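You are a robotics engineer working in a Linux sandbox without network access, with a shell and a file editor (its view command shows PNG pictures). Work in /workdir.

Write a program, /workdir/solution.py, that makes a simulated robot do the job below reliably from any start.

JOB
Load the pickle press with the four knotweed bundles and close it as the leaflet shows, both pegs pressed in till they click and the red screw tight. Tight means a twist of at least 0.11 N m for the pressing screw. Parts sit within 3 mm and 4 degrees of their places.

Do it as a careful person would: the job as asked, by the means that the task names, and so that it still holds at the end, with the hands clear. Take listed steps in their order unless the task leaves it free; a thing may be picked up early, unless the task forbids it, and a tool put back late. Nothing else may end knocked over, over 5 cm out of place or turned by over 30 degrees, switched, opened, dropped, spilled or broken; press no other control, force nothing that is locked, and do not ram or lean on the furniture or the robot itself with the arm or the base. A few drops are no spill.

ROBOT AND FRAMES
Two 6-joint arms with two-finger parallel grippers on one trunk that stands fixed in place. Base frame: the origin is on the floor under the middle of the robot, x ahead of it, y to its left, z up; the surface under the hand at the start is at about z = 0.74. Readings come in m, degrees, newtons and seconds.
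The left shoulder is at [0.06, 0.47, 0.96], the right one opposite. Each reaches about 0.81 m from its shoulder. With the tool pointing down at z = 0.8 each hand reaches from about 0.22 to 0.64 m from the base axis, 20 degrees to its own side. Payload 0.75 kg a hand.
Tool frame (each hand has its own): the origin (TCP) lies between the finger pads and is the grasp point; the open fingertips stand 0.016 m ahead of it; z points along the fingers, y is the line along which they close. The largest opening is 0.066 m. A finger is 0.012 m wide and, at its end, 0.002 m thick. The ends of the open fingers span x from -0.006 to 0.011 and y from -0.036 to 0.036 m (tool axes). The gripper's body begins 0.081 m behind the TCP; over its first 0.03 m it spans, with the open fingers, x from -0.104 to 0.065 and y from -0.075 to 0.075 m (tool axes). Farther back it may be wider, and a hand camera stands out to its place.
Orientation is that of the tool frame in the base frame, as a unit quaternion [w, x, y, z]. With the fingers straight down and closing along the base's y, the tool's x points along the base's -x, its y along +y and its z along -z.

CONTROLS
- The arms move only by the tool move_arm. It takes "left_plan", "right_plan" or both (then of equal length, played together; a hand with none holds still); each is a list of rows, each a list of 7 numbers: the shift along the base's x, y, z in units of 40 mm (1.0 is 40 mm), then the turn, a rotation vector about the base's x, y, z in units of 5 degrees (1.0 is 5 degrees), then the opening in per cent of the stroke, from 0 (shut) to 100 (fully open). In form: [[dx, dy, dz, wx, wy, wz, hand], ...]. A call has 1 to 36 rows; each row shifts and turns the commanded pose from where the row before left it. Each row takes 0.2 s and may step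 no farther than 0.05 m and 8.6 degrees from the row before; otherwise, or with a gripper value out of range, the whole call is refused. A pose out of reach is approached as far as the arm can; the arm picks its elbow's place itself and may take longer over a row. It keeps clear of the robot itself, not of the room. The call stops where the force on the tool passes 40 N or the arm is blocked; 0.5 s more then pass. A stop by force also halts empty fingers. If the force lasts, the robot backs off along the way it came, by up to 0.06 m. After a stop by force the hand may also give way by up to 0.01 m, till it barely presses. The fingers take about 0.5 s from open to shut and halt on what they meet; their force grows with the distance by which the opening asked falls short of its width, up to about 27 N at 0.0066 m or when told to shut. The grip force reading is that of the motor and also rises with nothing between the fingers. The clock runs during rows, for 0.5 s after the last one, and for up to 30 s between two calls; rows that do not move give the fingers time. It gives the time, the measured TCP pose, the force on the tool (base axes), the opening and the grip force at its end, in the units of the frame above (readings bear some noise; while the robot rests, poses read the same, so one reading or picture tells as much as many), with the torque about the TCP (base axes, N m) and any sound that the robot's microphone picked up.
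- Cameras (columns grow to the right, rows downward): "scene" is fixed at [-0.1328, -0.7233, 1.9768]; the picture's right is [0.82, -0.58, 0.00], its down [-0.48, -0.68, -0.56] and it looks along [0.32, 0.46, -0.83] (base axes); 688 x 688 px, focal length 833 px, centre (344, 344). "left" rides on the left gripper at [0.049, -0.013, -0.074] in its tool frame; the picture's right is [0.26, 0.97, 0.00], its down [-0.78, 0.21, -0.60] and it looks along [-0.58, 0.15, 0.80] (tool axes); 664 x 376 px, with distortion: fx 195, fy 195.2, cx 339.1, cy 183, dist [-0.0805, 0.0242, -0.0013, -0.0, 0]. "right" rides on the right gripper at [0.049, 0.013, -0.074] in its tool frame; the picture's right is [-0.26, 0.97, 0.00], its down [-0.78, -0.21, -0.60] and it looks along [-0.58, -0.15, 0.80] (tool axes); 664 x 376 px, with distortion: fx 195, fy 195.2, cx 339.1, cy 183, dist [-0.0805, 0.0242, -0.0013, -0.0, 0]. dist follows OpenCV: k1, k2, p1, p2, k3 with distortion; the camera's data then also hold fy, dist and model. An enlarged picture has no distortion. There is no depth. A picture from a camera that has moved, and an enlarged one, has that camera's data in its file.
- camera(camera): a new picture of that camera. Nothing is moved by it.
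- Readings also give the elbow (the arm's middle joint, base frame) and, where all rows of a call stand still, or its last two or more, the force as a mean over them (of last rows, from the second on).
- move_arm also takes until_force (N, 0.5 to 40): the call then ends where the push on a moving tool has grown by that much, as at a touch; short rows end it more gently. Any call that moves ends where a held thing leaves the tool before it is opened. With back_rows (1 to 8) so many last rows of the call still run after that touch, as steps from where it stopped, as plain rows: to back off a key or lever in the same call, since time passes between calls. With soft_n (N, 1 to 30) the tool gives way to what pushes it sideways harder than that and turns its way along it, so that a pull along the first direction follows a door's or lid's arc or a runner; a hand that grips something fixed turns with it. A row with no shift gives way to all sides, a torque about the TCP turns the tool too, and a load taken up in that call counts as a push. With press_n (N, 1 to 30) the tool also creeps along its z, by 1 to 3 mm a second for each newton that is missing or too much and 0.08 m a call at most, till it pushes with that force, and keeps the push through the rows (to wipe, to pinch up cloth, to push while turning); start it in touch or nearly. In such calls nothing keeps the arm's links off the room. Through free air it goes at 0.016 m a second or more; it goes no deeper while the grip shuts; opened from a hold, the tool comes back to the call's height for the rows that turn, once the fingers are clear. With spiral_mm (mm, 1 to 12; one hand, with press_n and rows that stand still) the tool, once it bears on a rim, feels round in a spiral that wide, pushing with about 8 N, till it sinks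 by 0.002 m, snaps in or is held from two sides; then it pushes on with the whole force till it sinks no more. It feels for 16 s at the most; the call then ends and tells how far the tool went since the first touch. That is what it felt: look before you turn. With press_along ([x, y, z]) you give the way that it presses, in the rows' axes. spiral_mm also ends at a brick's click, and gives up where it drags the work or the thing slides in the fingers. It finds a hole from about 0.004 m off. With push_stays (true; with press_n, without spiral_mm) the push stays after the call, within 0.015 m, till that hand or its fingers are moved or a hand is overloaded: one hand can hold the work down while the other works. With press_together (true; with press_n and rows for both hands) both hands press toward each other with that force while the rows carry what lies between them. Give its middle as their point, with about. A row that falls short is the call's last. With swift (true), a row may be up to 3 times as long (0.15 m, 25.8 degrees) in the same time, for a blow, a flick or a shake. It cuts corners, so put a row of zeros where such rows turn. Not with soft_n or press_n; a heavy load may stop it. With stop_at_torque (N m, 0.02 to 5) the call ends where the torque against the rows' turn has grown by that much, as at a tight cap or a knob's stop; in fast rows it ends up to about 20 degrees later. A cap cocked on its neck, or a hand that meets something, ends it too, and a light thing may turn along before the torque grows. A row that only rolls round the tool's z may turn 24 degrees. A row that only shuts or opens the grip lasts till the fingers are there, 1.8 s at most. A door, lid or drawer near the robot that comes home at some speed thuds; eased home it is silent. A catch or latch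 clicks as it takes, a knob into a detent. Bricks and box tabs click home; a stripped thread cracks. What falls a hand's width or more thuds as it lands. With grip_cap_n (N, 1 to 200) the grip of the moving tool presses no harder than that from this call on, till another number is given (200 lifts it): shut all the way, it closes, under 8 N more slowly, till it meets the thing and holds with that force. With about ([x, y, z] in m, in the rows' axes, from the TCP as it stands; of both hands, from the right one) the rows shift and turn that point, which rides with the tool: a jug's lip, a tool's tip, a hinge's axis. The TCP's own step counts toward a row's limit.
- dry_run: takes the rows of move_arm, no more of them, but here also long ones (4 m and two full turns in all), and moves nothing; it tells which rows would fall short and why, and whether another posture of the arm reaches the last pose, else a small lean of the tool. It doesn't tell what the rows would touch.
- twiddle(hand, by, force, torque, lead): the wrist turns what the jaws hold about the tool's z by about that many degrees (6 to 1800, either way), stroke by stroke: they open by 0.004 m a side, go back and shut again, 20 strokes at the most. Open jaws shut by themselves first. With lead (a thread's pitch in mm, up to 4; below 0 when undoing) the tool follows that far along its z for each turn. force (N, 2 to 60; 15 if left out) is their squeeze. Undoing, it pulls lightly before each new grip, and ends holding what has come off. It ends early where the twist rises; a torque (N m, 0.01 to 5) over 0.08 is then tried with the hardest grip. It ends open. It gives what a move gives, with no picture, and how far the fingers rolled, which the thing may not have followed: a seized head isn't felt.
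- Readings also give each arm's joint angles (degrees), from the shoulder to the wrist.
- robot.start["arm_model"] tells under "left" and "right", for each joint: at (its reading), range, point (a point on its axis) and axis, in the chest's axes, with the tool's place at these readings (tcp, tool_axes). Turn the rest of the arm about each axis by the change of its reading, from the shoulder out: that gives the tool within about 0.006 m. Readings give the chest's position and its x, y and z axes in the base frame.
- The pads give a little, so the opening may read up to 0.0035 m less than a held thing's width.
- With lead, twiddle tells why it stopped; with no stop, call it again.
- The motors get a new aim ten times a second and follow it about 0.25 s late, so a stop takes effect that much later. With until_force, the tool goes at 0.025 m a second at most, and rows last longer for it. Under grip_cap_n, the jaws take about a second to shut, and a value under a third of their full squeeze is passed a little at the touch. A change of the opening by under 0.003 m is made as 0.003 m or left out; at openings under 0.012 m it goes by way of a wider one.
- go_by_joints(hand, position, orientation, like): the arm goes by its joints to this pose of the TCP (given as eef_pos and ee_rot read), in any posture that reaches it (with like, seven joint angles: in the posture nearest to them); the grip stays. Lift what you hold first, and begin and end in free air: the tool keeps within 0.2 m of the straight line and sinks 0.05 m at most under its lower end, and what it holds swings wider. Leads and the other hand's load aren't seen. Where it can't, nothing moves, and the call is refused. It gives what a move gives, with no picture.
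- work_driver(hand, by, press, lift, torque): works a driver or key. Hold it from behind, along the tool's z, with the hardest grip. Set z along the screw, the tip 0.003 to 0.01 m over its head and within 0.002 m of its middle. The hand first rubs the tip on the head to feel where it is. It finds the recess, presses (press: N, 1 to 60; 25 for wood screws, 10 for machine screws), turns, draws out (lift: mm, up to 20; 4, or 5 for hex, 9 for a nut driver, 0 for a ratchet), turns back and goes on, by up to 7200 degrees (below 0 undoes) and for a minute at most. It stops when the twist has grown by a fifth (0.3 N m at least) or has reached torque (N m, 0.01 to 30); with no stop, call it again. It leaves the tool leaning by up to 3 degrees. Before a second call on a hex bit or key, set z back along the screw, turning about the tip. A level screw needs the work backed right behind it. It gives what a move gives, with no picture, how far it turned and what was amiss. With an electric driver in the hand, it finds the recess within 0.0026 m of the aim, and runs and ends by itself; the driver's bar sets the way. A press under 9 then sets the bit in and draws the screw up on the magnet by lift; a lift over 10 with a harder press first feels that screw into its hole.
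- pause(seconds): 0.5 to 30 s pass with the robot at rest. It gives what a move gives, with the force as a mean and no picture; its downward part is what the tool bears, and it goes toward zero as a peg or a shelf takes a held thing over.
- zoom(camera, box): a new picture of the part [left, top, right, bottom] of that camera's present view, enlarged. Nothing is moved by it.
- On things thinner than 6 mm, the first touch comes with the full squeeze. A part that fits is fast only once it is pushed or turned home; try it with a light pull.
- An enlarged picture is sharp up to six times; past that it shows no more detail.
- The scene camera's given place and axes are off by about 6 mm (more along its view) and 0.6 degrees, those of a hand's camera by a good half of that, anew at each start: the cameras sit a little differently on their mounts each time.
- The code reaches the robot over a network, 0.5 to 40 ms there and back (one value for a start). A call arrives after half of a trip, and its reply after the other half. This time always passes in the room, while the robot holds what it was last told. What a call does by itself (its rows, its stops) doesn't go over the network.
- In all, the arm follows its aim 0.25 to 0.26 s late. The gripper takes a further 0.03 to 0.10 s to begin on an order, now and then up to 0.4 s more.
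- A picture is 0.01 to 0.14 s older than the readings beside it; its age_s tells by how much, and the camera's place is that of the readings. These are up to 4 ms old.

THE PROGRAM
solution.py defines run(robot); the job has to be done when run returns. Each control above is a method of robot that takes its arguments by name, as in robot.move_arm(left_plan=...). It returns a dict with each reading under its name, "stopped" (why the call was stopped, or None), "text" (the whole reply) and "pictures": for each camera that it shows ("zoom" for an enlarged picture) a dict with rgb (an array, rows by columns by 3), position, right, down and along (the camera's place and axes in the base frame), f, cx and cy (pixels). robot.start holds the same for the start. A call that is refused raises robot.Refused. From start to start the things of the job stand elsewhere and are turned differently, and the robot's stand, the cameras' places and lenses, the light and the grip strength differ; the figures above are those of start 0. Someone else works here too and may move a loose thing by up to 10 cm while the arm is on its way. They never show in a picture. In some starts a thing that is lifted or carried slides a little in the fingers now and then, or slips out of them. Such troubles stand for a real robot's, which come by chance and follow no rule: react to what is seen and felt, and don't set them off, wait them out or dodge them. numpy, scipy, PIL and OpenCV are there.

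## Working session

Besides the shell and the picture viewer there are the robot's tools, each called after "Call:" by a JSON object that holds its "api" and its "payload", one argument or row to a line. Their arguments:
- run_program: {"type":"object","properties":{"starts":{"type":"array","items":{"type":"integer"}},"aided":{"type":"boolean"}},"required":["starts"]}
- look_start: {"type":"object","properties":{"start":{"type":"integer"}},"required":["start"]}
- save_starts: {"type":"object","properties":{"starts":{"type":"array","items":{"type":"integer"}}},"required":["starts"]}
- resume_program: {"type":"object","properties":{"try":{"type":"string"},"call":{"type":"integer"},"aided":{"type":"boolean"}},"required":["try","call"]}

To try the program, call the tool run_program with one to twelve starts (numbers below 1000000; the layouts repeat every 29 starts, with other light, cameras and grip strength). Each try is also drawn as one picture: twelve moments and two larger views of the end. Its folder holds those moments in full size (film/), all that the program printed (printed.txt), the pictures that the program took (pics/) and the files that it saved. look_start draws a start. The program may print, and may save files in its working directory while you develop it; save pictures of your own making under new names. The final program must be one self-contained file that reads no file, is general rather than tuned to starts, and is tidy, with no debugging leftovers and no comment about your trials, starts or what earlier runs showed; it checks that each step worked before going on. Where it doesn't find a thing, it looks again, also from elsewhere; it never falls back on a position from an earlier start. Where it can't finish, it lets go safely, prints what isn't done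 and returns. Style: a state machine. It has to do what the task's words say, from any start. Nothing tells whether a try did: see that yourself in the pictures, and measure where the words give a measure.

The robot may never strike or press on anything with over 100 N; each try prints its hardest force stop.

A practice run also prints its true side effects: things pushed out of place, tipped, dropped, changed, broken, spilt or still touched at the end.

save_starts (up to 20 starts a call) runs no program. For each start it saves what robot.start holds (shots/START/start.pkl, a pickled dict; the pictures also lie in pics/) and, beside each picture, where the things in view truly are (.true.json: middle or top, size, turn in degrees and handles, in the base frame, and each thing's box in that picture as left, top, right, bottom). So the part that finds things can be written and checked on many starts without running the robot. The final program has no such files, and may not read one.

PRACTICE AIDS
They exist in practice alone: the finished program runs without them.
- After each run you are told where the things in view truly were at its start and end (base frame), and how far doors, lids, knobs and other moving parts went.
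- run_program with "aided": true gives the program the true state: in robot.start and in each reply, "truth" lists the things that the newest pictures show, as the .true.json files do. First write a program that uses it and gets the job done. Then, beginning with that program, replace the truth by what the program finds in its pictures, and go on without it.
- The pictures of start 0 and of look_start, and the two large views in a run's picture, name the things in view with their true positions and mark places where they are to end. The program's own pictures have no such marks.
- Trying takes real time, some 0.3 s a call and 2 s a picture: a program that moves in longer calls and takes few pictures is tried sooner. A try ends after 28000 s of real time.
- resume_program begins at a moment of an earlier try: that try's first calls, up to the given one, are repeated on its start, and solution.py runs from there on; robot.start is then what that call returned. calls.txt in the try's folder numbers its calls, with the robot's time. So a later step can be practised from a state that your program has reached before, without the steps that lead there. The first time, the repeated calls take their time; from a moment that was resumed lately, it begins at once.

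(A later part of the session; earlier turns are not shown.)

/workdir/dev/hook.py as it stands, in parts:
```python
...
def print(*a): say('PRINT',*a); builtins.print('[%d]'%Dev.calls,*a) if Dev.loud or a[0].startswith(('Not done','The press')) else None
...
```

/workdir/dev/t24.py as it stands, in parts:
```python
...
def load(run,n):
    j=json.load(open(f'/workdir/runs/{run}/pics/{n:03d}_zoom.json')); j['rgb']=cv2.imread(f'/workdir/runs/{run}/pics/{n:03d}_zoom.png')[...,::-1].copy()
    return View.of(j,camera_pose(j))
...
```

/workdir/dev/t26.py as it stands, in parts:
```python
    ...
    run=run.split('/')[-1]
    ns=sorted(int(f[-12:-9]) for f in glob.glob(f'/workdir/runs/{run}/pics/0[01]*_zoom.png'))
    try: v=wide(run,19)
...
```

```bash
cd /workdir; ls runs/075_start127/film; ls runs/075_start127/pics | grep png | awk '{printf "%s ", $0}' | cut -c1-6000 | sed 's/_zoom.png//g'; cat runs/075_start127/pics/395_zoom.json
```

```text
00_0s.png
01_53s.png
02_90s.png
03_151s.png
04_219s.png
05_345s.png
06_492s.png
07_738s.png
08_864s.png
09_1065s.png
10_1245s.png
11_1475s.png
000_left.png 000_right.png 000_scene.png 004 006 008 011 015 016 017 018 019 020 021 022 024 026 027 028 029 030 031 033 034 036 037 039 040 041 042 043 044 045 051 054 062 066 069 072 085 089 092 097 1000 1001 1002 1003 1004 100 1012 1014 1016 1020 1021 1022 1023 1024 1025 1033 1035 103 108 109 110 111 112 115 116 117 118 122 127 128 129 130 132 133 134 135 140 141 142 143 144 145 150 153 158 161 164 168 172 173 174 175 176 177 182 183 184 185 186 187 190 191 192 193 194 195 200 201 202 203 204 205 209 210 211 212 213 217 218 221 226 229 231 233 237 238 239 240 241 242 243 246 247 248 249 250 251 255 256 257 258 259 260 263 264 265 266 267 268 272 273 274 275 279 280 283 287 292 295 299 302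 307 309 313 318 320 323 329 332 343 344 352 353 357 363 366 368 369 370 371 372 373 376 377 378 379 380 383 384 385 386 387 389 390 391 392 393 396 397 398 399 400 402 403 404 405 406 408 409 410 411 412 415 416 417 418 419 421 422 423 424 425 427 428 429 430 431 434 435 436 437 438 439 441 443 454 457 463 466 468 471 482 484 485 486 487 488 489 490 491 492 493 495 496 497 498 499 500 502 503 504 508 511 516 519 521 525 530 531 532 533 534 535 536 540 541 542 543 544 545 549 550 551 552 553 554 557 558 559 560 561 562 569 572 574 578 579 580 581 582 583 587 588 589 590 591 592 600 602 605 608 609 610 611 612 613 622 625 635 638 643 646 648 650 654 655 656 657 658 659 660 662 663 664 665 666 667 675 677 679 683 684 685 686 687 688 689 691 692 693 694 695 696 704 706 708 713 714 715 716 717 718 719 728 730 739 742 748 751 753 755 759 760 761 762 763 764 765 767 768 769 770 771 772 779 781 783 787 788 789 790 791 792 793 802 804 806 810 811 812 813 814 815 816 818 819 820 821 822 823 832 834 844 847 852 855 857 859 863 864 865 866 867 868 869 871 872 873 874 875 876 883 886 888 892 893 894 895 896 897 898 901 902 903 904 905 906 914 916 918 922 923 924 925 926 927 928 93cat: runs/075_start127/pics/395_zoom.json: No such file or directory
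```

View /workdir/runs/075_start127/film.png

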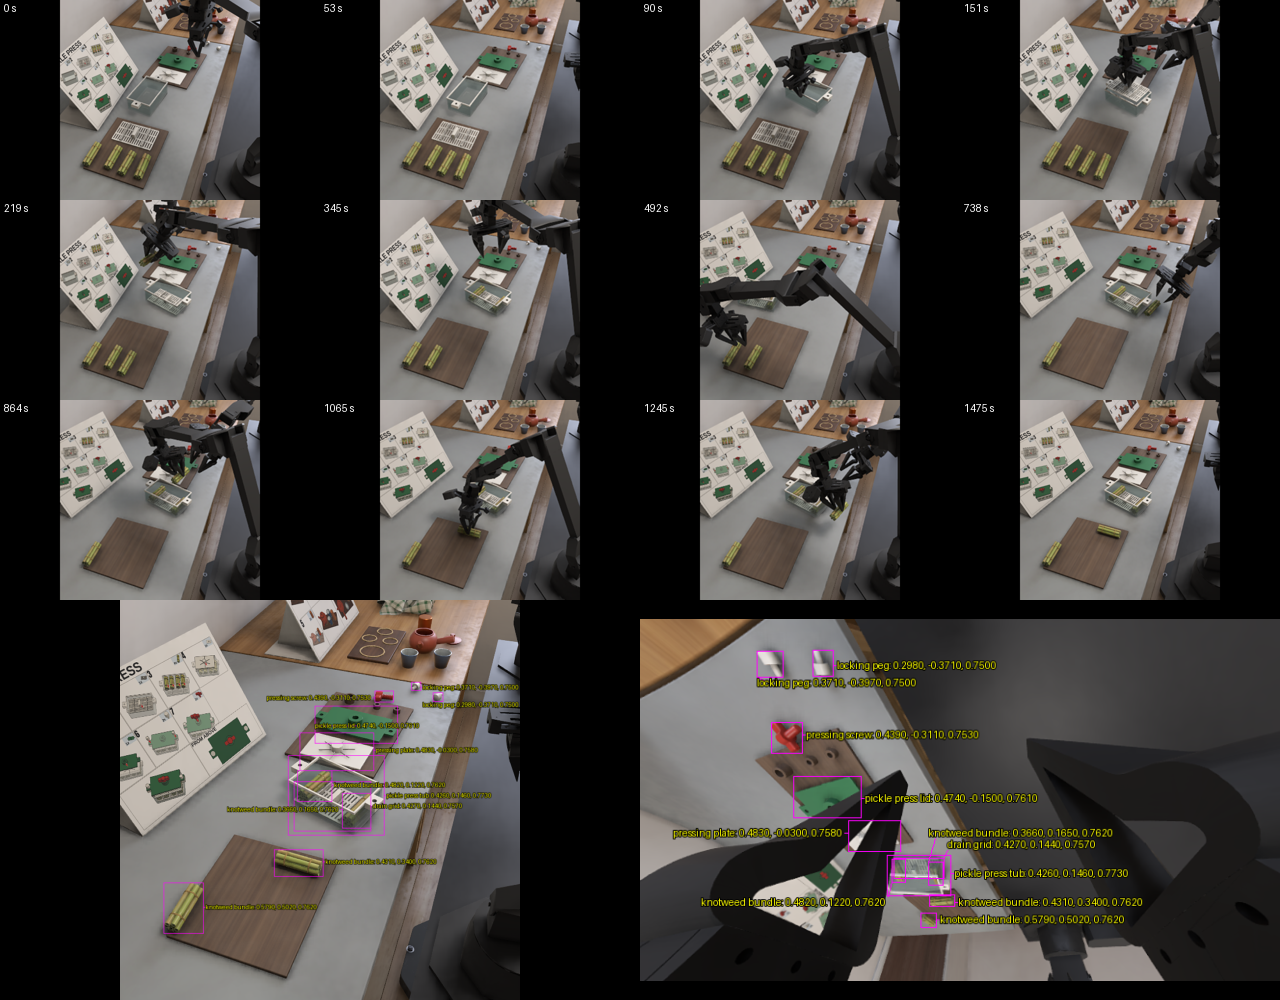

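```bash
cd /workdir; cat runs/075_start127/pics/343_zoom.json; python3 - <<'E'
import json,glob,re
calls=[l.split() for l in open('runs/075_start127/calls.txt')]
z=[c for c in calls if c[3]=='zoom']
fs=sorted(glob.glob('runs/075_start127/pics/*_zoom.json'),key=lambda f:int(re.findall(r'(\d+)_zoom',f)[0]))
print(len(z),len(fs))
for c,f in zip(z,fs):
    if 225<int(c[0])<345:
        j=json.load(open(f))
        print(c[0],c[1],f.split('/')[-1][:-10],[round(x,3) for x in j['position']],[round(x,2) for x in j['along']],round(j['f']))
E
```

```text
{"position": [0.5668, 0.1984, 0.9147], "right": [-0.973, -0.2305, 0.008], "down": [-0.195, 0.8407, 0.5052], "along": [-0.1232, 0.49, -0.863], "f": 393.7, "cx": 282.2, "cy": 392.8, "age_s": 0.106}483 483
226 322.8 260 [0.404, 0.101, 0.848] [-0.28, 0.71, -0.64] 223
228 325.0 263 [0.404, 0.101, 0.84] [-0.28, 0.71, -0.64] 268
229 325.1 264 [0.209, 0.095, 0.939] [0.96, 0.18, -0.2] 450
230 325.5 265 [0.209, 0.095, 0.939] [0.96, 0.18, -0.2] 537
231 326.2 266 [0.209, 0.096, 0.939] [0.96, 0.18, -0.2] 732
232 326.4 267 [0.404, 0.101, 0.839] [-0.28, 0.71, -0.64] 184
233 326.6 268 [0.404, 0.101, 0.839] [-0.28, 0.71, -0.64] 202
237 332.3 272 [0.421, 0.097, 0.942] [-0.29, 0.72, -0.63] 295
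238 332.7 273 [0.421, 0.097, 0.942] [-0.29, 0.72, -0.63] 459
239 332.9 274 [0.209, 0.095, 0.938] [0.96, 0.18, -0.2] 450
240 333.3 275 [0.209, 0.095, 0.938] [0.96, 0.18, -0.2] 818
243 345.3 279 [0.37, 0.175, 1.081] [0.51, -0.22, -0.83] 345
244 345.7 280 [0.37, 0.175, 1.081] [0.51, -0.22, -0.83] 896
247 360.0 283 [0.376, 0.213, 0.903] [-0.24, -0.62, -0.75] 376
250 364.9 287 [0.397, 0.242, 0.86] [-0.26, -0.63, -0.73] 451
255 372.3 292 [0.396, 0.24, 0.839] [-0.27, -0.63, -0.73] 407
258 380.5 295 [0.393, 0.242, 0.858] [-0.26, -0.62, -0.74] 391
261 388.6 299 [0.456, 0.312, 0.863] [0.48, -0.5, -0.72] 412
264 393.0 302 [0.458, 0.311, 0.853] [0.49, -0.51, -0.71] 415
269 401.7 307 [0.326, 0.373, 0.876] [0.46, -0.5, -0.73] 413
271 404.7 309 [0.384, 0.278, 0.861] [0.68, -0.2, -0.71] 389
274 409.2 313 [0.389, 0.276, 0.852] [0.69, -0.21, -0.7] 389
279 416.6 318 [0.263, 0.345, 0.878] [0.68, -0.2, -0.71] 389
281 419.9 320 [0.47, 0.276, 0.862] [0.68, -0.2, -0.71] 389
284 424.4 323 [0.472, 0.274, 0.852] [0.69, -0.21, -0.69] 389
289 432.8 329 [0.54, 0.282, 0.863] [0.15, -0.67, -0.73] 390
292 437.4 332 [0.541, 0.283, 0.852] [0.15, -0.67, -0.72] 390
302 462.8 343 [0.567, 0.198, 0.915] [-0.12, 0.49, -0.86] 394
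303 463.0 344 [0.567, 0.198, 0.915] [-0.12, 0.49, -0.86] 395
310 492.3 352 [0.574, 0.45, 0.904] [-0.43, 0.62, -0.66] 324
311 492.5 353 [0.574, 0.45, 0.904] [-0.43, 0.62, -0.66] 391
315 498.6 357 [0.564, 0.443, 0.862] [-0.47, 0.59, -0.65] 335
321 508.2 363 [0.55, 0.441, 0.835] [-0.47, 0.6, -0.65] 277
324 511.2 366 [0.548, 0.44, 0.856] [-0.47, 0.6, -0.65] 277
326 515.7 368 [0.237, 0.031, 0.93] [0.85, 0.49, -0.2] 427
327 517.4 369 [0.237, 0.031, 0.93] [0.85, 0.49, -0.2] 366
328 517.4 370 [0.237, 0.031, 0.93] [0.85, 0.49, -0.2] 366
329 517.5 371 [0.237, 0.031, 0.93] [0.85, 0.49, -0.2] 364
330 517.5 372 [0.237, 0.031, 0.93] [0.85, 0.49, -0.2] 363
331 517.6 373 [0.237, 0.031, 0.93] [0.85, 0.49, -0.2] 184
333 524.9 376 [0.178, 0.891, 1.467] [0.26, -0.7, -0.66] 1709
334 524.9 377 [0.178, 0.891, 1.467] [0.26, -0.7, -0.66] 1709
335 525.0 378 [0.178, 0.891, 1.467] [0.26, -0.7, -0.66] 1709
336 525.0 379 [0.178, 0.891, 1.467] [0.26, -0.7, -0.66] 1709
337 525.1 380 [0.178, 0.891, 1.467] [0.26, -0.7, -0.66] 854
340 541.4 383 [0.339, -0.113, 0.976] [-0.4, 0.77, -0.5] 366
341 541.4 384 [0.339, -0.112, 0.976] [-0.4, 0.77, -0.5] 366
342 541.5 385 [0.339, -0.112, 0.976] [-0.4, 0.77, -0.5] 364
343 541.5 386 [0.339, -0.112, 0.976] [-0.4, 0.77, -0.5] 363
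344 541.6 387 [0.339, -0.112, 0.976] [-0.4, 0.77, -0.5] 184
```

```bash
cd /workdir/runs/075_start127/pics; python3 /workdir/dev/mont.py 4 0.5 279_zoom.png 280_zoom.png 283_zoom.png 287_zoom.png 292_zoom.png 295_zoom.png 299_zoom.png 302_zoom.png 309_zoom.png 313_zoom.png 323_zoom.png 332_zoom.png 343_zoom.png 344_zoom.png 352_zoom.png 368_zoom.png; ls -la /workdir/dev/m.png; cat /workdir/dev/mont.py
```

```text
-rw-r--r-- 1 agent agent 1499393 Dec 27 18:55 /workdir/dev/m.png
import sys, cv2, numpy as np
def mont(files, cols, scale=1.0, out='/workdir/dev/m.png', labels=None):
    ims=[]
    for i,f in enumerate(files):
        im=cv2.imread(f) if isinstance(f,str) else f.copy()
        if scale!=1: im=cv2.resize(im,None,fx=scale,fy=scale,interpolation=cv2.INTER_AREA if scale<1 else cv2.INTER_CUBIC)
        if labels: cv2.putText(im,str(labels[i]),(4,16),cv2.FONT_HERSHEY_SIMPLEX,0.55,(0,255,255),2)
        ims.append(im)
    h=max(i.shape[0] for i in ims); w=max(i.shape[1] for i in ims)
    rows=(len(ims)+cols-1)//cols
    M=np.zeros((rows*h,cols*w,3),np.uint8)
    for i,im in enumerate(ims):
        r,c=divmod(i,cols); M[r*h:r*h+im.shape[0],c*w:c*w+im.shape[1]]=im
    cv2.imwrite(out,M)
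if __name__=='__main__':
    import os
    fs=sys.argv[3:]
    mont(fs,int(sys.argv[1]),float(sys.argv[2]),labels=[os.path.basename(f)[:-4] for f in fs])
```

View /workdir/dev/m.png

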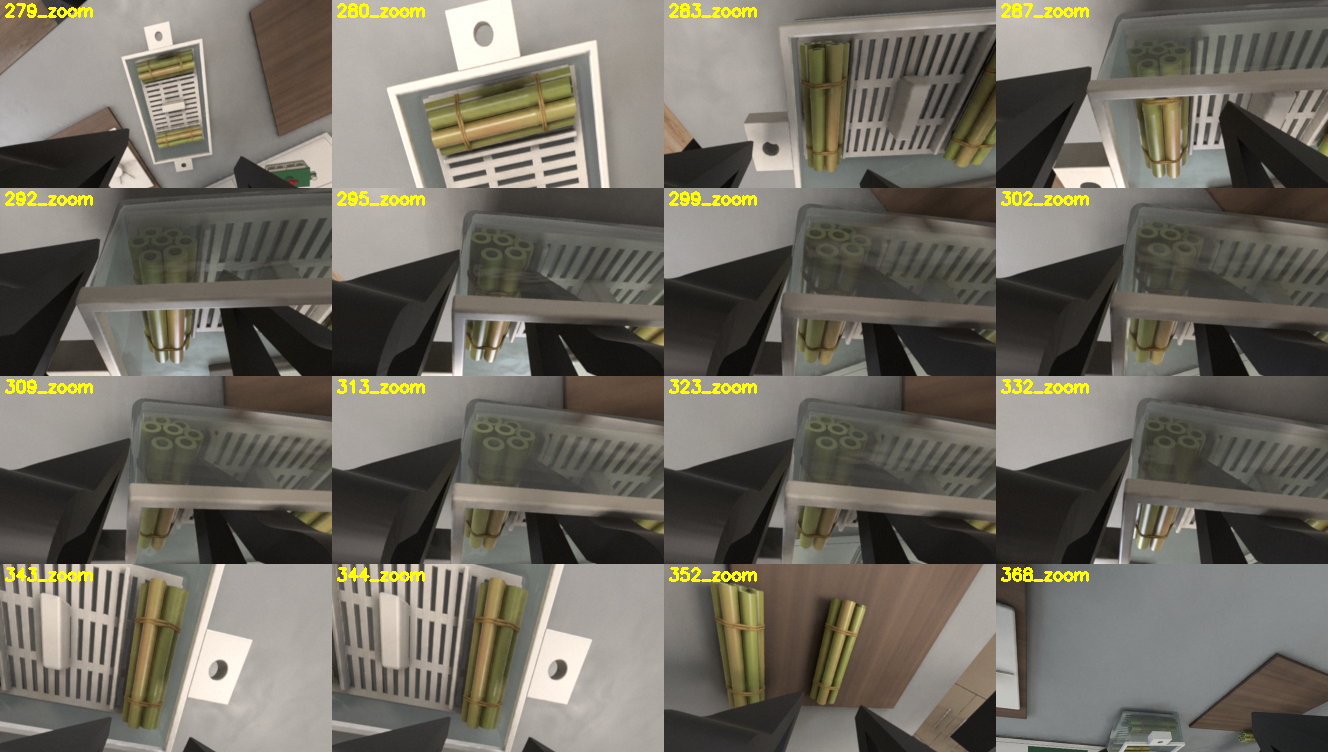

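```bash
cd /workdir; cat src/g_planner.py
```

```text
# ---------------------------------------------------------------- grasps and ways

DOWN = spin(Y, 180)


class Grasp:
    """A way to hold a shape: the tool's pose in the shape's frame, the width held and the opening to come with.

    The fingers pinch at spot (mm), back mm from their tips. They start out pointing down on the resting shape
    and closing along y; yaw turns them, roll tips them sideways and lean swings them about their closing line.
    snap is the roll that is added as the shape turns its faces to the closing fingers, askew the yaw that is undone.
    freed is the opening with which to let go, if less than that to come with.
    cost tells how ill the grasp suits fitting the thing into the press.
    """

    def __init__(self, spot, back, width, opening, yaw=0, lean=0, roll=0, snap=0, freed=np.inf, askew=0, cost=0.0,
                 rest=np.eye(4)):
        def tool(turned_by, rolled_by):
            return (pose(rest[:3, :3].T) @ shift(*spot) @ spin(UP, turned_by) @ DOWN @ spin(X, rolled_by)
                    @ spin(Y, lean) @ shift(-2.6, 0, back - 16))

        self.tool = tool(yaw + askew, roll)
        self.snap = self.tool @ inverse(tool(yaw, roll + snap))
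        self.width, self.opening, self.freed = width * MM, opening * MM, min(freed, opening) * MM
        self.askew, self.cost = abs(askew), cost

    def narrowed(self):
        """This grasp for tight places: less wide open and less deep."""
        other = copy(self)
        other.tool, other.opening = backed(self.tool, 1.5), min(self.opening, self.width + 4.5 * MM)
        other.freed = min(self.freed, other.opening)
        return other


def flat_grasps(spot, back, width, opening, yaws):
    return [Grasp(spot, back, width, opening, yaw, lean) for yaw in yaws for lean in range(-45, 46, 9)]


def knob_grasps(height, width):
    """On a round knob. With the fingers closing lengthwise the camera sees both ends of the tub."""
    return [Grasp((0, 0, height), 6, width, width + 18, yaw, lean, cost=1.5 * np.cos(np.radians(yaw)) ** 2)
            for yaw in range(0, 360, 30) for lean in range(-45, 46, 9)]


def bundle_grasps(back, play, surcharge=0):
    """Across the middle, tipped sideways onto the flats; or upright, in the middle or off it."""
    grasps = []
    for yaw in (90, -90):
        for lean in range(-48, 49, 8):
            cost = surcharge + (lean / 14) ** 2
            grasps += [Grasp((0, 0, 0), back, 27.3, 27.3 + play, yaw, lean, 23 * side, 6 * side, 31.5, cost=cost + 1)
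                       for side in (-1, 1)]
            grasps += [Grasp((0, y, 0), max(back + 1, 3), 29, 29 + 1.5 * play, yaw, lean, freed=34,
                             cost=cost + abs(y) / 30) for y in (-30, 0, 30)]
    return grasps


def lying_grasps(spot, back, width, opening, yaw, leans=range(-48, 49, 8), rolls=(0,), askews=(0,), fitting=False):
    """On a lying peg or screw, both ways round. One for fitting leans over the head and has the camera on the stem."""
    return [Grasp(spot, back, width, opening, yaw + flip, lean * way, roll, askew=askew, rest=PEG.rest,
                  cost=((lean - 38) / 20) ** 2 if fitting and way == 1 and lean >= 16 else np.inf)
            for flip, way in ((0, 1), (180, -1)) for lean in leans for roll in rolls for askew in askews]


def far_grasps(spots, back, width, opening, yaws, askews=(0,), rolls=(0,)):
    """For things that are out of the other grasps' reach: leaning far over, and maybe not square to the thing."""
    return [Grasp(spot, back, width, opening, yaw, lean, roll, askew=askew)
            for spot in spots for yaw in yaws for askew in askews for roll in rolls for lean in FAR_LEANS]


def fingertip_grasps(shape, leans, rest):
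    """The shut fingertips on top of a shape."""
    top = (shape.points @ rest[2, :3]).max() / MM
    return [Grasp((0, 0, top), 0, 0, 0, yaw, lean, rest=rest) for yaw in range(0, 360, 30) for lean in leans]


FAR_LEANS, ASKEWS = range(-54, 55, 9), range(-45, 46, 15)
GRASPS = {
    TUB: [grasp for y in (-52, 52) for grasp in flat_grasps((0, y, 58), 12, 4, 26, (0, 180))],
    GRID: flat_grasps((0, 0, 19), 8, 12, 32, (90, -90)),
    PLATE: knob_grasps(14.5, 28),
    LID: knob_grasps(19.5, 38),
    LIDDED_TUB: knob_grasps(80, 38),
    BUNDLE: bundle_grasps(4, 8),
    PEG: (lying_grasps((0, -1.5, 0), 4, 20, 33, -90, rolls=(-18, 0, 18), fitting=True)
          + lying_grasps((0, 7.9, 0), 4, 30.8, 43, 0)
          + lying_grasps((0, 16, 0), 3.5, 8.9, 19, -90, range(-48, 1, 8))),
    SCREW: (lying_grasps((0, -0.6, 0), 5, 56, 66, -90, fitting=True)
            + lying_grasps((0, 15.3, 0), 5, 48.6, 62, 0)
            + lying_grasps((0, 24, 0), 5, 14.4, 27, -90, range(-48, 17, 8))
            + lying_grasps((21.5, -0.6, 0), 5, 15.8, 29, 0, range(0, 49, 8))
            + lying_grasps((-21.5, -0.6, 0), 5, 15.8, 29, 180, range(0, 49, 8))),
}
BAY_GRASPS = bundle_grasps(0, 4.5) + bundle_grasps(0, 2.5, 3)
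RESCUE_GRASPS = {
    TUB: [grasp for x in (-82, 82) for y in (-32, 32) for grasp in flat_grasps((x, y, 58), 12, 4, 26, (90, -90))],
    GRID: flat_grasps((0, 0, 19), 8, 40, 56, (0, 180)),
    PLATE: far_grasps([(0, 0, 14.5)], 6, 28, 46, range(0, 360, 30)),
    LID: far_grasps([(0, 0, 19.5)], 6, 38, 56, range(0, 360, 30)),
    BUNDLE: (far_grasps([(0, y, 0) for y in (-28, 0, 28)], 5, 29, 62, (90, -90), (-40, -20, 0, 20, 40))
             + far_grasps([(0, y, 0) for y in (-28, 0, 28)], 3, 27.3, 37, (90, -90), rolls=(-33, 33))),
    PEG: (lying_grasps((0, 0, 0), 4, 20, 40, -90, FAR_LEANS, askews=ASKEWS)
          + lying_grasps((0, 7.9, 0), 4, 30.8, 48, 0, FAR_LEANS, askews=ASKEWS[1:-1])),
    SCREW: (lying_grasps((0, 26, 0), 5, 14.4, 34, -90, FAR_LEANS[:7], askews=ASKEWS)
            + lying_grasps((0, -0.6, 0), 5, 56, 66, -90, FAR_LEANS, askews=(-10, 0, 10))
            + lying_grasps((21.5, -0.6, 0), 5, 15.8, 36, 0, FAR_LEANS[6:], askews=ASKEWS[1:-1])
            + lying_grasps((-21.5, -0.6, 0), 5, 15.8, 36, 180, FAR_LEANS[6:], askews=ASKEWS[1:-1])),
}
HAND_POINTS = np.vstack([lattice(piece, 22 * MM) for piece in HAND_BODY])
BODY_MARGIN = 5 * MM


@lru_cache(maxsize=64)
def finger_points(opening):
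    pieces = [piece.reshape(2, 2, 2, 3).swapaxes(0, 2) for piece in fingers(opening, (0, 24))]
    coarse = [piece.reshape(2, 2, 2, 3) for piece in fingers(opening, (24, 56))] + finger_roots(opening)
    return np.vstack([lattice(piece, 6 * MM) for piece in pieces] + [lattice(piece, 12 * MM) for piece in coarse])


def stalk_distance(at, points):
    """Distance from points to a bundle."""
    x, y, z = abs(apply(inverse(at), points)).T
    return np.max([np.maximum(0.866 * x + 0.5 * z, z) - 13.7 * MM, np.hypot(x, z) - 15 * MM, y - 45 * MM], axis=0)


class Room:
    """What the hands have to keep clear of: the table and some shapes at their poses."""

    def __init__(self, obstacles):
        self.obstacles = obstacles

    def distance(self, points):
        """The least distance of each set of points (the last but one axis) from anything."""
        nearest = points[..., 2] - TABLE
        for shape, at in self.obstacles:
            close = norm(points - at[:3, 3]) < shape.radius + 0.04
            if close.any():
                found = (stalk_distance(at, points[close]) if shape is BUNDLE
                         else box_distance(at, shape.boxes, points[close]))
                nearest[close] = np.minimum(nearest[close], found)
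        return nearest.min(-1)

    def leeway(self, points):
        """The least distance of each set of points from anything but the boards' decks, as seen from above."""
        corner, cell = np.array([-0.2, -1.0]), 2 * MM
        plan = np.ones((1000, 700), np.uint8)
        for shape, at in self.obstacles:
            for piece in shape.blocks[shape in BOARDS:]:
                cv2.fillConvexPoly(plan, cv2.convexHull(np.int32((apply(at, piece)[:, :2] - corner) / cell)), 0)
        x, y = np.moveaxis(np.int32((points[..., :2] - corner) / cell), -1, 0)
        return cell * cv2.distanceTransform(plan, cv2.DIST_L2, 5)[y, x].min(-1)

    def clearance(self, tools, opening, load=np.zeros((0, 3))):
        """The least gap at each of some tool poses; load holds the points of a held thing in the tool frame."""
        points = np.vstack([finger_points(opening), load])
        gaps = np.minimum(self.distance(apply(tools, points)), self.distance(apply(tools, HAND_POINTS)) - BODY_MARGIN)
        for shape, at in self.obstacles:
            close = (gaps < 15 * MM) & (norm(tools[:, :3, 3] - at[:3, 3]) < shape.radius + 0.08)
            if shape in (TUB, GRID) and close.any():
                brims = (apply(at, shape.brims) - tools[close, None, :3, 3]) @ tools[close, :3, :3]
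                found = finger_distance(brims, opening)
                if shape is TUB:
                    bulk = hand_shape(opening).boxes[:len(HAND_BODY) + 2]
                    found = np.minimum(found, box_distance(np.eye(4), bulk, brims) - 0.7 * BODY_MARGIN)
                gaps[close] = np.minimum(gaps[close], found.min(1))
        return gaps


def strain(hand, tools, lift=30, stretch=0):
    """How awkward some tool poses and the ways to them are for an arm; infinite where it cannot do them.

    stretch is how many degrees nearer than usual the joints may come to their stops.
    """
    postures = hand.arm.postures(hand.as_read(np.stack([tools, backed(tools, 45), raised(tools, lift)])))
    slack = hand.arm.slack(postures).min(0)
    swing = np.nan_to_num(np.ptp(postures, axis=0).max(-1), nan=99)
    bend = np.nan_to_num(postures[..., 2].min(0))
    cost = (3 * np.exp(-np.maximum(slack, -stretch) / 8) + 8 * np.exp(-bend / 18)
            + (angle_between(tools[..., :3, 2], -UP) / 45) ** 2)
    return np.where((slack > -stretch) & (swing < 45), cost, np.inf)


def crowding(gaps):
    return np.where(gaps > -1.5 * MM, 2 * np.exp(-np.maximum(gaps, -2 * MM) / (2.5 * MM)), np.inf)


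def pick_cost(room, tool, grasp):
    return crowding(room.clearance(np.array([backed(tool, mm) for mm in (0, 10, 25)]), grasp.opening).min())


def place_cost(room, tool, grasp):
    held = room.clearance(np.array([raised(tool, mm) for mm in (0, 15, 35)]), grasp.width)
    freed = room.clearance(np.array([backed(tool, mm) for mm in (0, 12, 30)]), grasp.freed)
    return 2.5 * crowding(min(held.min(), freed.min()))


class Goals:
    """Poses at one of which a thing is to be put, coming down from lift (mm) above, with a surcharge for each.

    tipping is the surcharge for fingers that close along the vertical instead of the level.
    pushed says that the arm will be aimed past the goal, which the robot does not allow close to its own body.
    """

    def __init__(self, poses, lift=32, surcharges=0, tipping=0, pushed=False):
        self.poses, self.lift, self.surcharges, self.tipping, self.pushed = poses, lift, surcharges, tipping, pushed


class Plan:
    """One hand takes a thing with a grasp and puts it at one of some goals, given by its index."""

    def __init__(self, hand, grasp, choice, cost):
        self.hand, self.grasp, self.choice, self.cost = hand, grasp, choice, cost


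def cheapest(bounds, extra, limit=400):
    """The index with the least sum of a cheap bound and a dear extra cost, and that sum."""
    best, least = None, np.inf
    for flat in np.argsort(bounds, axis=None)[:limit]:
        index = np.unravel_index(flat, bounds.shape)
        if not bounds[index] < least - 0.1:
            break
        cost = bounds[index] + extra(*index)
        if cost < least:
            best, least = index, cost
    return best, least


class Planner:
    """Weighs the ways to move a shape about a room. Tables of costs have a row per hand and a column per grasp."""

    def __init__(self, room, hands, grasps, stretch=0):
        self.room, self.hands, self.grasps, self.stretch = room, hands, grasps, stretch
        self.tools = np.array([grasp.tool for grasp in grasps])
        self.misfits = np.array([grasp.cost for grasp in grasps])

    def strains(self, poses, lift=30):
        return np.array([strain(hand, poses[..., None, :, :] @ self.tools, lift, self.stretch) for hand in self.hands])

    def pick_cost(self, at, g):
        return pick_cost(self.room, at @ self.tools[g], self.grasps[g])

    def place_cost(self, at, g):
        return place_cost(self.room, at @ self.tools[g], self.grasps[g])

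    def takes(self, thing):
        """The costs of taking a thing from where it lies; grasps like those that missed it cost more."""
        costs = self.strains(thing.pose)
        for g in np.flatnonzero(np.isfinite(costs).any(0)):
            costs[:, g] += self.pick_cost(thing.pose, g)
        for hand, missed in thing.misses:
            apart = np.array([gap(missed, thing.pose @ tool) for tool in self.tools]) / [20 * MM, 25]
            costs[self.hands.index(hand)] += 3 * np.exp(-norm(apart) ** 2) + 0.5 * (apart[:, 0] < 2)
        return costs

    def handiest(self, thing):
        """The plan that just gets at a thing most easily."""
        costs = self.takes(thing) + [grasp.askew / 12 + min(grasp.cost, 3) / 2 for grasp in self.grasps]
        h, g = np.unravel_index(costs.argmin(), costs.shape)
        return Plan(self.hands[h], self.grasps[g], None, costs[h, g])

    def puts(self, goals):
        """The least costs of putting it at one of the goals, and which goal that is."""
        tipped = abs(goals.poses[:, 2, :3] @ self.tools[:, :3, 1].T)
        bounds = (self.strains(goals.poses, goals.lift) + self.misfits + np.reshape(goals.surcharges, (-1, 1))
                  + goals.tipping * np.maximum(tipped - 0.15, 0))
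        if goals.pushed:
            points = apply(goals.poses[:, None] @ self.tools, HAND_POINTS)
            bounds += 5 * np.clip(1 - Room([(ROBOT_BODY, np.eye(4))]).distance(points) / (32 * MM), 0, 1)
        costs = np.full((len(self.hands), len(self.grasps)), np.inf)
        choices = np.zeros(costs.shape, int)
        crowded = lru_cache(maxsize=None)(lambda goal, g: self.place_cost(goals.poses[goal], g))
        for h, g in np.ndindex(costs.shape):
            index, costs[h, g] = cheapest(bounds[h, :, g], lambda goal: crowded(goal, g))
            choices[h, g] = index[0] if index else 0
        return costs, choices

    def direct(self, takes, puts):
        costs = takes + puts[0]
        h, g = np.unravel_index(costs.argmin(), costs.shape)
        return Plan(self.hands[h], self.grasps[g], puts[1][h, g], costs[h, g])

    def relay(self, takes, puts, stages, stranded):
        """The plan to set the shape down at a stage from which it goes on best, or else at the least stranded cost."""
        strains, legs = self.strains(stages), {}
        bounds = (strains + takes[:, None]).min((0, 2)) + np.minimum((strains + puts[0][:, None]).min((0, 2)), stranded)

        def excess(s):
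            legs[s], first = cheapest(strains[:, s] + takes, lambda _, g: self.place_cost(stages[s], g), 12)
            second = cheapest(strains[:, s] + puts[0], lambda _, g: self.pick_cost(stages[s], g), 12)[1]
            return first + min(second, stranded[s]) - bounds[s]

        index, cost = cheapest(bounds, excess, 60)
        if index is None:
            return Plan(None, None, None, np.inf)
        h, g = legs[index[0]]
        return Plan(self.hands[h], self.grasps[g], index[0], cost)


def free_way(room, hand, target):
    """Postures that lead a hand to a target pose clear of everything, as low as that allows."""
    arm, load = hand.arm, hand.load_points()
    start, goal = arm.goal, arm.postures(hand.as_read(target))
    if arm.slack(goal) < -5:
        raise Setback(f"the {arm.side} arm cannot reach there")
    ends = arm.poses(np.array([start, goal]))
    opening = max(arm.width, arm.opening)
    gaps = room.clearance(np.array([hand.true(end) for end in ends]), opening, load)
    inward = unit((arm.shoulder - ends[:, :3, 3]) * [1, 1, 0])
    detours = product((0, 0.06, -0.06), (0, 0.025, 0.05, 0.09, 0.15), (0, 0.06, 0.14, -0.05))
    narrow = []
    for side, lift, pull in [(0, None, 0), *detours]:
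        corners = [start, goal]
        if side and narrow:
            break
        if lift is not None:
            rise = ends[:, 2, 3].max() + lift - ends[:, 2, 3]
            corners[1:1] = arm.postures(moved(ends, rise[:, None] * UP + pull * inward + side * np.cross(UP, inward)))
            if arm.slack(np.array(corners[1:3])).min() < -5:
                continue
        path = np.vstack([np.linspace(a, b, int((abs(b - a) * [3, 3, 2, 1, 1, 0.7]).max() / 7) + 2)
                          for a, b in zip(corners, corners[1:])])
        tools = arm.poses(path)
        needed = (gaps - 2 * MM + 0.25 * norm(tools[:, None, :3, 3] - ends[:, :3, 3])).min(1)
        needed = np.minimum(needed, 30 * MM if hand.load else 20 * MM)
        found = room.clearance(np.array([hand.true(tool) for tool in tools]), opening, load)
        if (found >= needed).all():
            return corners[1:]
        if (found >= np.minimum(needed, np.clip(gaps.min() - 2 * MM, 4 * MM, 10 * MM))).all():
            narrow.append((np.maximum(needed - found, 0).sum(), corners[1:]))
    if not narrow:
        raise Setback(f"the {arm.side} hand has no free way")
    return min(narrow, key=lambda way: way[0])[1]
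```

```bash
cd /workdir; cat src/e_map.py
```

```text
# ---------------------------------------------------------------- cameras and the map of the table

class Thing:
    """Something on the table. Its pose is relative to its carrier (a hand or another thing) if it has one."""

    def __init__(self, name, shape):
        self.name, self.shape = name, shape
        self.carrier, self.local = None, None
        self.last_seen, self.misses = None, []

    @property
    def pose(self):
        return self.local if self.carrier is None else self.carrier.pose @ self.local

    @property
    def known(self):
        return self.local is not None and (self.carrier is None or self.carrier.known)

    @property
    def root(self):
        """The hand or loose thing with which it moves."""
        return self if self.carrier is None else getattr(self.carrier, "root", self.carrier)


class Camera:
    """A camera whose readings are off by `local`: a turn about, and a shift of, the frame that it rides on."""

    known, carrier = True, None

    def __init__(self, robot, name, read):
        self.robot, self.name, self.read = robot, name, read
        self.lens = robot.start["pictures"][name]
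        self.size = np.array(self.lens["rgb"].shape[1::-1])
        self.mount = inverse(read) @ camera_pose(self.lens)
        self.local = np.eye(4)

    def true(self, read):
        return pose(self.local[:3, :3] @ read[:3, :3], read[:3, 3] + self.local[:3, 3])

    def as_read(self, poses):
        out = moved(poses, -self.local[:3, 3])
        out[..., :3, :3] = self.local[:3, :3].T @ out[..., :3, :3]
        return out

    @property
    def pose(self):
        return self.true(self.read)

    def drift(self):
        """Covariance by which its error may have changed since this was last asked."""
        return np.zeros((6, 6))

    def track(self, place):
        """Take in the place that a picture gives for the camera."""

    def box_around(self, points):
        """The part of the plain picture that shows these points, or None."""
        seen = apply(inverse(self.pose @ self.mount), points)
        rays = seen[:, :2] / np.maximum(seen[:, 2:], 0.01)
        square = np.minimum((rays ** 2).sum(1, keepdims=True), 3.0)
        first, second = self.lens.get("dist", (0, 0))[:2]
        rays *= 1 + first * square + second * square ** 2
        pixels = rays * self.lens["f"] + (self.lens["cx"], self.lens["cy"])
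        low, high = np.clip(pixels.min(0) - 3, 0, self.size), np.clip(pixels.max(0) + 3, 0, self.size)
        if (high - low).min() < 6:
            return None
        half = np.maximum(high - low, self.size / 6) / 2
        middle = np.clip((low + high) / 2, half, self.size - half)
        return np.r_[middle - half, middle + half]

    def view(self, box=None):
        box = np.r_[0, 0, self.size] if box is None else box
        picture = self.robot.zoom(camera=self.name, box=[int(round(side)) for side in box])["pictures"]["zoom"]
        self.track(camera_pose(picture))
        return View.of(picture, self.pose @ self.mount)

    def wide_view(self):
        """The whole view at twice the plain picture's sharpness, pieced together from its quarters."""
        half = self.size // 2
        quarters = [self.view(np.r_[half * (i, j), half * (i + 1, j + 1)]) for j in (0, 1) for i in (0, 1)]
        whole = self.view()
        focal, centre, size = 2 * whole.focal, 2 * whole.centre + 0.5, 2 * whole.size
        rgb = cv2.resize(whole.rgb, size, interpolation=cv2.INTER_CUBIC)
        for part in quarters:
            scale = focal / part.focal
            placing = np.column_stack([scale * np.eye(2), centre - scale * part.centre])
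            cv2.warpAffine(part.rgb, placing, size, rgb, cv2.INTER_LINEAR, cv2.BORDER_TRANSPARENT)
        return View(rgb, focal, centre, whole.camera)

    def mask(self, view, held=False):
        """Hide from a view what the robot itself covers."""


class Hand(Camera):
    """An arm's gripper with its camera. Its pose is that of the tool."""

    def __init__(self, robot, side):
        self.arm = Arm(robot, side)
        super().__init__(robot, side, self.arm.tool)
        self.load, self.grasp = None, None
        self.last_posture = self.arm.posture
        self.pictured_reply, self.read_mount = None, None

    @property
    def read(self):
        return self.arm.tool

    @read.setter
    def read(self, tool):
        self.arm.tool, self.arm.posture = tool, self.arm.postures(tool)

    def track(self, place):
        """The arm creeps at rest; follow that from the first picture after its last move."""
        if self.pictured_reply is not self.arm.reply:
            self.pictured_reply, self.read_mount = self.arm.reply, inverse(self.read) @ place
        self.read = place @ inverse(self.read_mount)

    def drift(self):
        change = np.nan_to_num(norm((self.arm.posture - self.last_posture) * [1, 1, 1, 1, 1, 0.4]))
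        self.last_posture = self.arm.posture
        return spread(min(0.07 * change, 6.0), np.interp(change, (0, 90, 300), (0, 1.4, 2.8)))

    def load_points(self):
        """Points on what it holds, in the tool frame."""
        return apply(self.load.local, self.load.shape.skin) if self.load else np.zeros((0, 3))

    def obstacles(self, tool):
        """The shapes and poses of the hand and its arm when the tool is at a pose."""
        elbow, wrist = self.arm.joints(self.arm.postures(self.as_read(tool)))
        ends = (wrist, self.arm.shoulder) if np.isfinite(elbow).all() else ()
        return [(hand_shape(self.arm.width), tool)] + [(LIMB, pose(align(X, elbow - end), end)) for end in ends]

    def burden(self, tool):
        return [(self.load.shape, tool @ self.load.local)] if self.load else []

    def mask(self, view, held=False):
        view.hide(fingers(self.arm.width, margin=0.7) + finger_roots(self.arm.width), self.pose)
        if self.load and not held:
            shape = self.load.shape
            view.hide([grown(piece, min(0.025 * shape.radius, 2 * MM)) for piece in shape.solids], self.load.pose)

    def calibrate(self):
        """Find where the camera really sits on the hand from the outline of the fingers."""
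        tool, doubt, worst = np.eye(4), spread(3.5, 0.35), 1.0
        for opening in (Arm.OPEN, 0.03):
            width = self.arm.grip(opening)
            tips = Shape(-WHITE, fingers(width, (0, 30)))
            view = self.view(self.box_around(apply(self.pose, block(20, 500 * width + 20, (-14, 24)))))
            view.camera = self.mount
            heights = [shift(z=z) for z in range(-9, 10)]
            guess = Sweep(view, tips, 0.7 * MM, 0.1).peaks(heights, (X, Y), 10 * MM, points=90)[0][1]
            guess = guess if opening == Arm.OPEN else tool
            view.hide(fingers(width, (29, 64), 1.5), guess)
            fit = Fit(view, tips, tool, doubt, guess)
            tool, doubt, worst = fit.pose, fit.covariance, min(worst, fit.match)
        self.mount = inverse(tool) @ self.mount
        return worst > 0.65


class Map:
    """Keeps the things' poses and the cameras' errors in step with one another (a Kalman filter).

    Each has six numbers in the state: the twist by which its local pose may be off, in its carrier's axes.
    """

    def __init__(self, cameras, things):
        self.slots = {item: slice(6 * i, 6 * i + 6) for i, item in enumerate([*cameras, *things])}
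        self.covariance = np.zeros((6 * len(self.slots),) * 2)
        for camera in cameras:
            self.loosen(camera, spread(6, 3.5) if isinstance(camera, Hand) else spread(9, 0.7))

    @staticmethod
    def _axes(carrier):
        return np.eye(6) if carrier is None else np.kron(np.eye(2), carrier.pose[:3, :3])

    def loosen(self, item, covariance):
        axes = self._axes(item.carrier)
        self.covariance[self.slots[item], self.slots[item]] += axes.T @ covariance @ axes

    def _riding(self, item, point):
        """How the state moves a frame at point that is fixed to item."""
        rows = np.zeros((6, len(self.covariance)))
        while item is not None:
            lever = np.eye(6)
            lever[:3, 3:] = np.cross(np.eye(3), point - item.pose[:3, 3]).T
            rows[:, self.slots[item]] = lever @ self._axes(item.carrier)
            item = item.carrier
        return rows

    def enter(self, thing, at, covariance, beside=None, carrier=None):
        """Put a thing on the map, loose or with a carrier; beside names what its pose was reckoned from."""
        slot = self.slots[thing]
        rows = self._axes(carrier).T @ (self._riding(beside, at[:3, 3]) - self._riding(carrier, at[:3, 3]))
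        shared = rows @ self.covariance
        own = shared @ rows.T
        self.covariance[slot], self.covariance[:, slot] = shared, shared.T
        self.covariance[slot, slot] = own
        thing.carrier, thing.local = carrier, at if carrier is None else inverse(carrier.pose) @ at
        self.loosen(thing, covariance)

    @staticmethod
    def forget(thing):
        thing.last_seen, thing.carrier, thing.local = thing.pose, None, None

    def height_doubt(self, camera):
        """What a camera's error adds to the covariance of a guess that a thing lies flat at some height."""
        self.loosen(camera, camera.drift())
        own = self.covariance[self.slots[camera], self.slots[camera]]
        return np.diag(np.diag(own) * [0, 0, 2, 1, 1, 0])

    def doubt(self, camera, thing):
        """Covariance of a thing's pose as seen from a camera, and the rows that give it."""
        for item in (camera, thing.root):
            if isinstance(item, Hand):
                self.loosen(item, item.drift())
        point = thing.pose[:3, 3]
        rows = self._riding(thing, point) - self._riding(camera, point)
        ray = point - (camera.pose @ camera.mount)[:3, 3]
        ragged = thing.shape.ragged
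        flaws = spread(0.15 + 1.0 * norm(ray), 0.3 + ragged * np.array([45, 45, 5]), pose(align(UP, ray)))
        flaws[:3, :3] += np.outer(ray, ray) * (0.003 + 0.4 * MM / thing.shape.radius + ragged) ** 2
        return rows @ self.covariance @ rows.T + flaws, rows

    def absorb(self, fit, prior, rows):
        gain = self.covariance @ rows.T @ np.linalg.inv(prior)
        self._correct(gain @ fit.twist, gain @ (prior - fit.covariance) @ gain.T)

    def touch(self, thing, height):
        """Take in that a thing was felt to be at a height."""
        shared = self.covariance @ self._riding(thing, thing.pose[:3, 3])[2]
        gain = shared / (self._riding(thing, thing.pose[:3, 3])[2] @ shared + MM ** 2)
        self._correct(gain * (height - thing.pose[2, 3]), np.outer(gain, shared))

    def _correct(self, change, learnt):
        variances, axes = np.linalg.eigh(self.covariance - learnt)
        self.covariance = axes * np.maximum(variances, 0) @ axes.T
        for item, slot in self.slots.items():
            if item.local is not None:
                item.local = nudged(item.local, change[slot])
```

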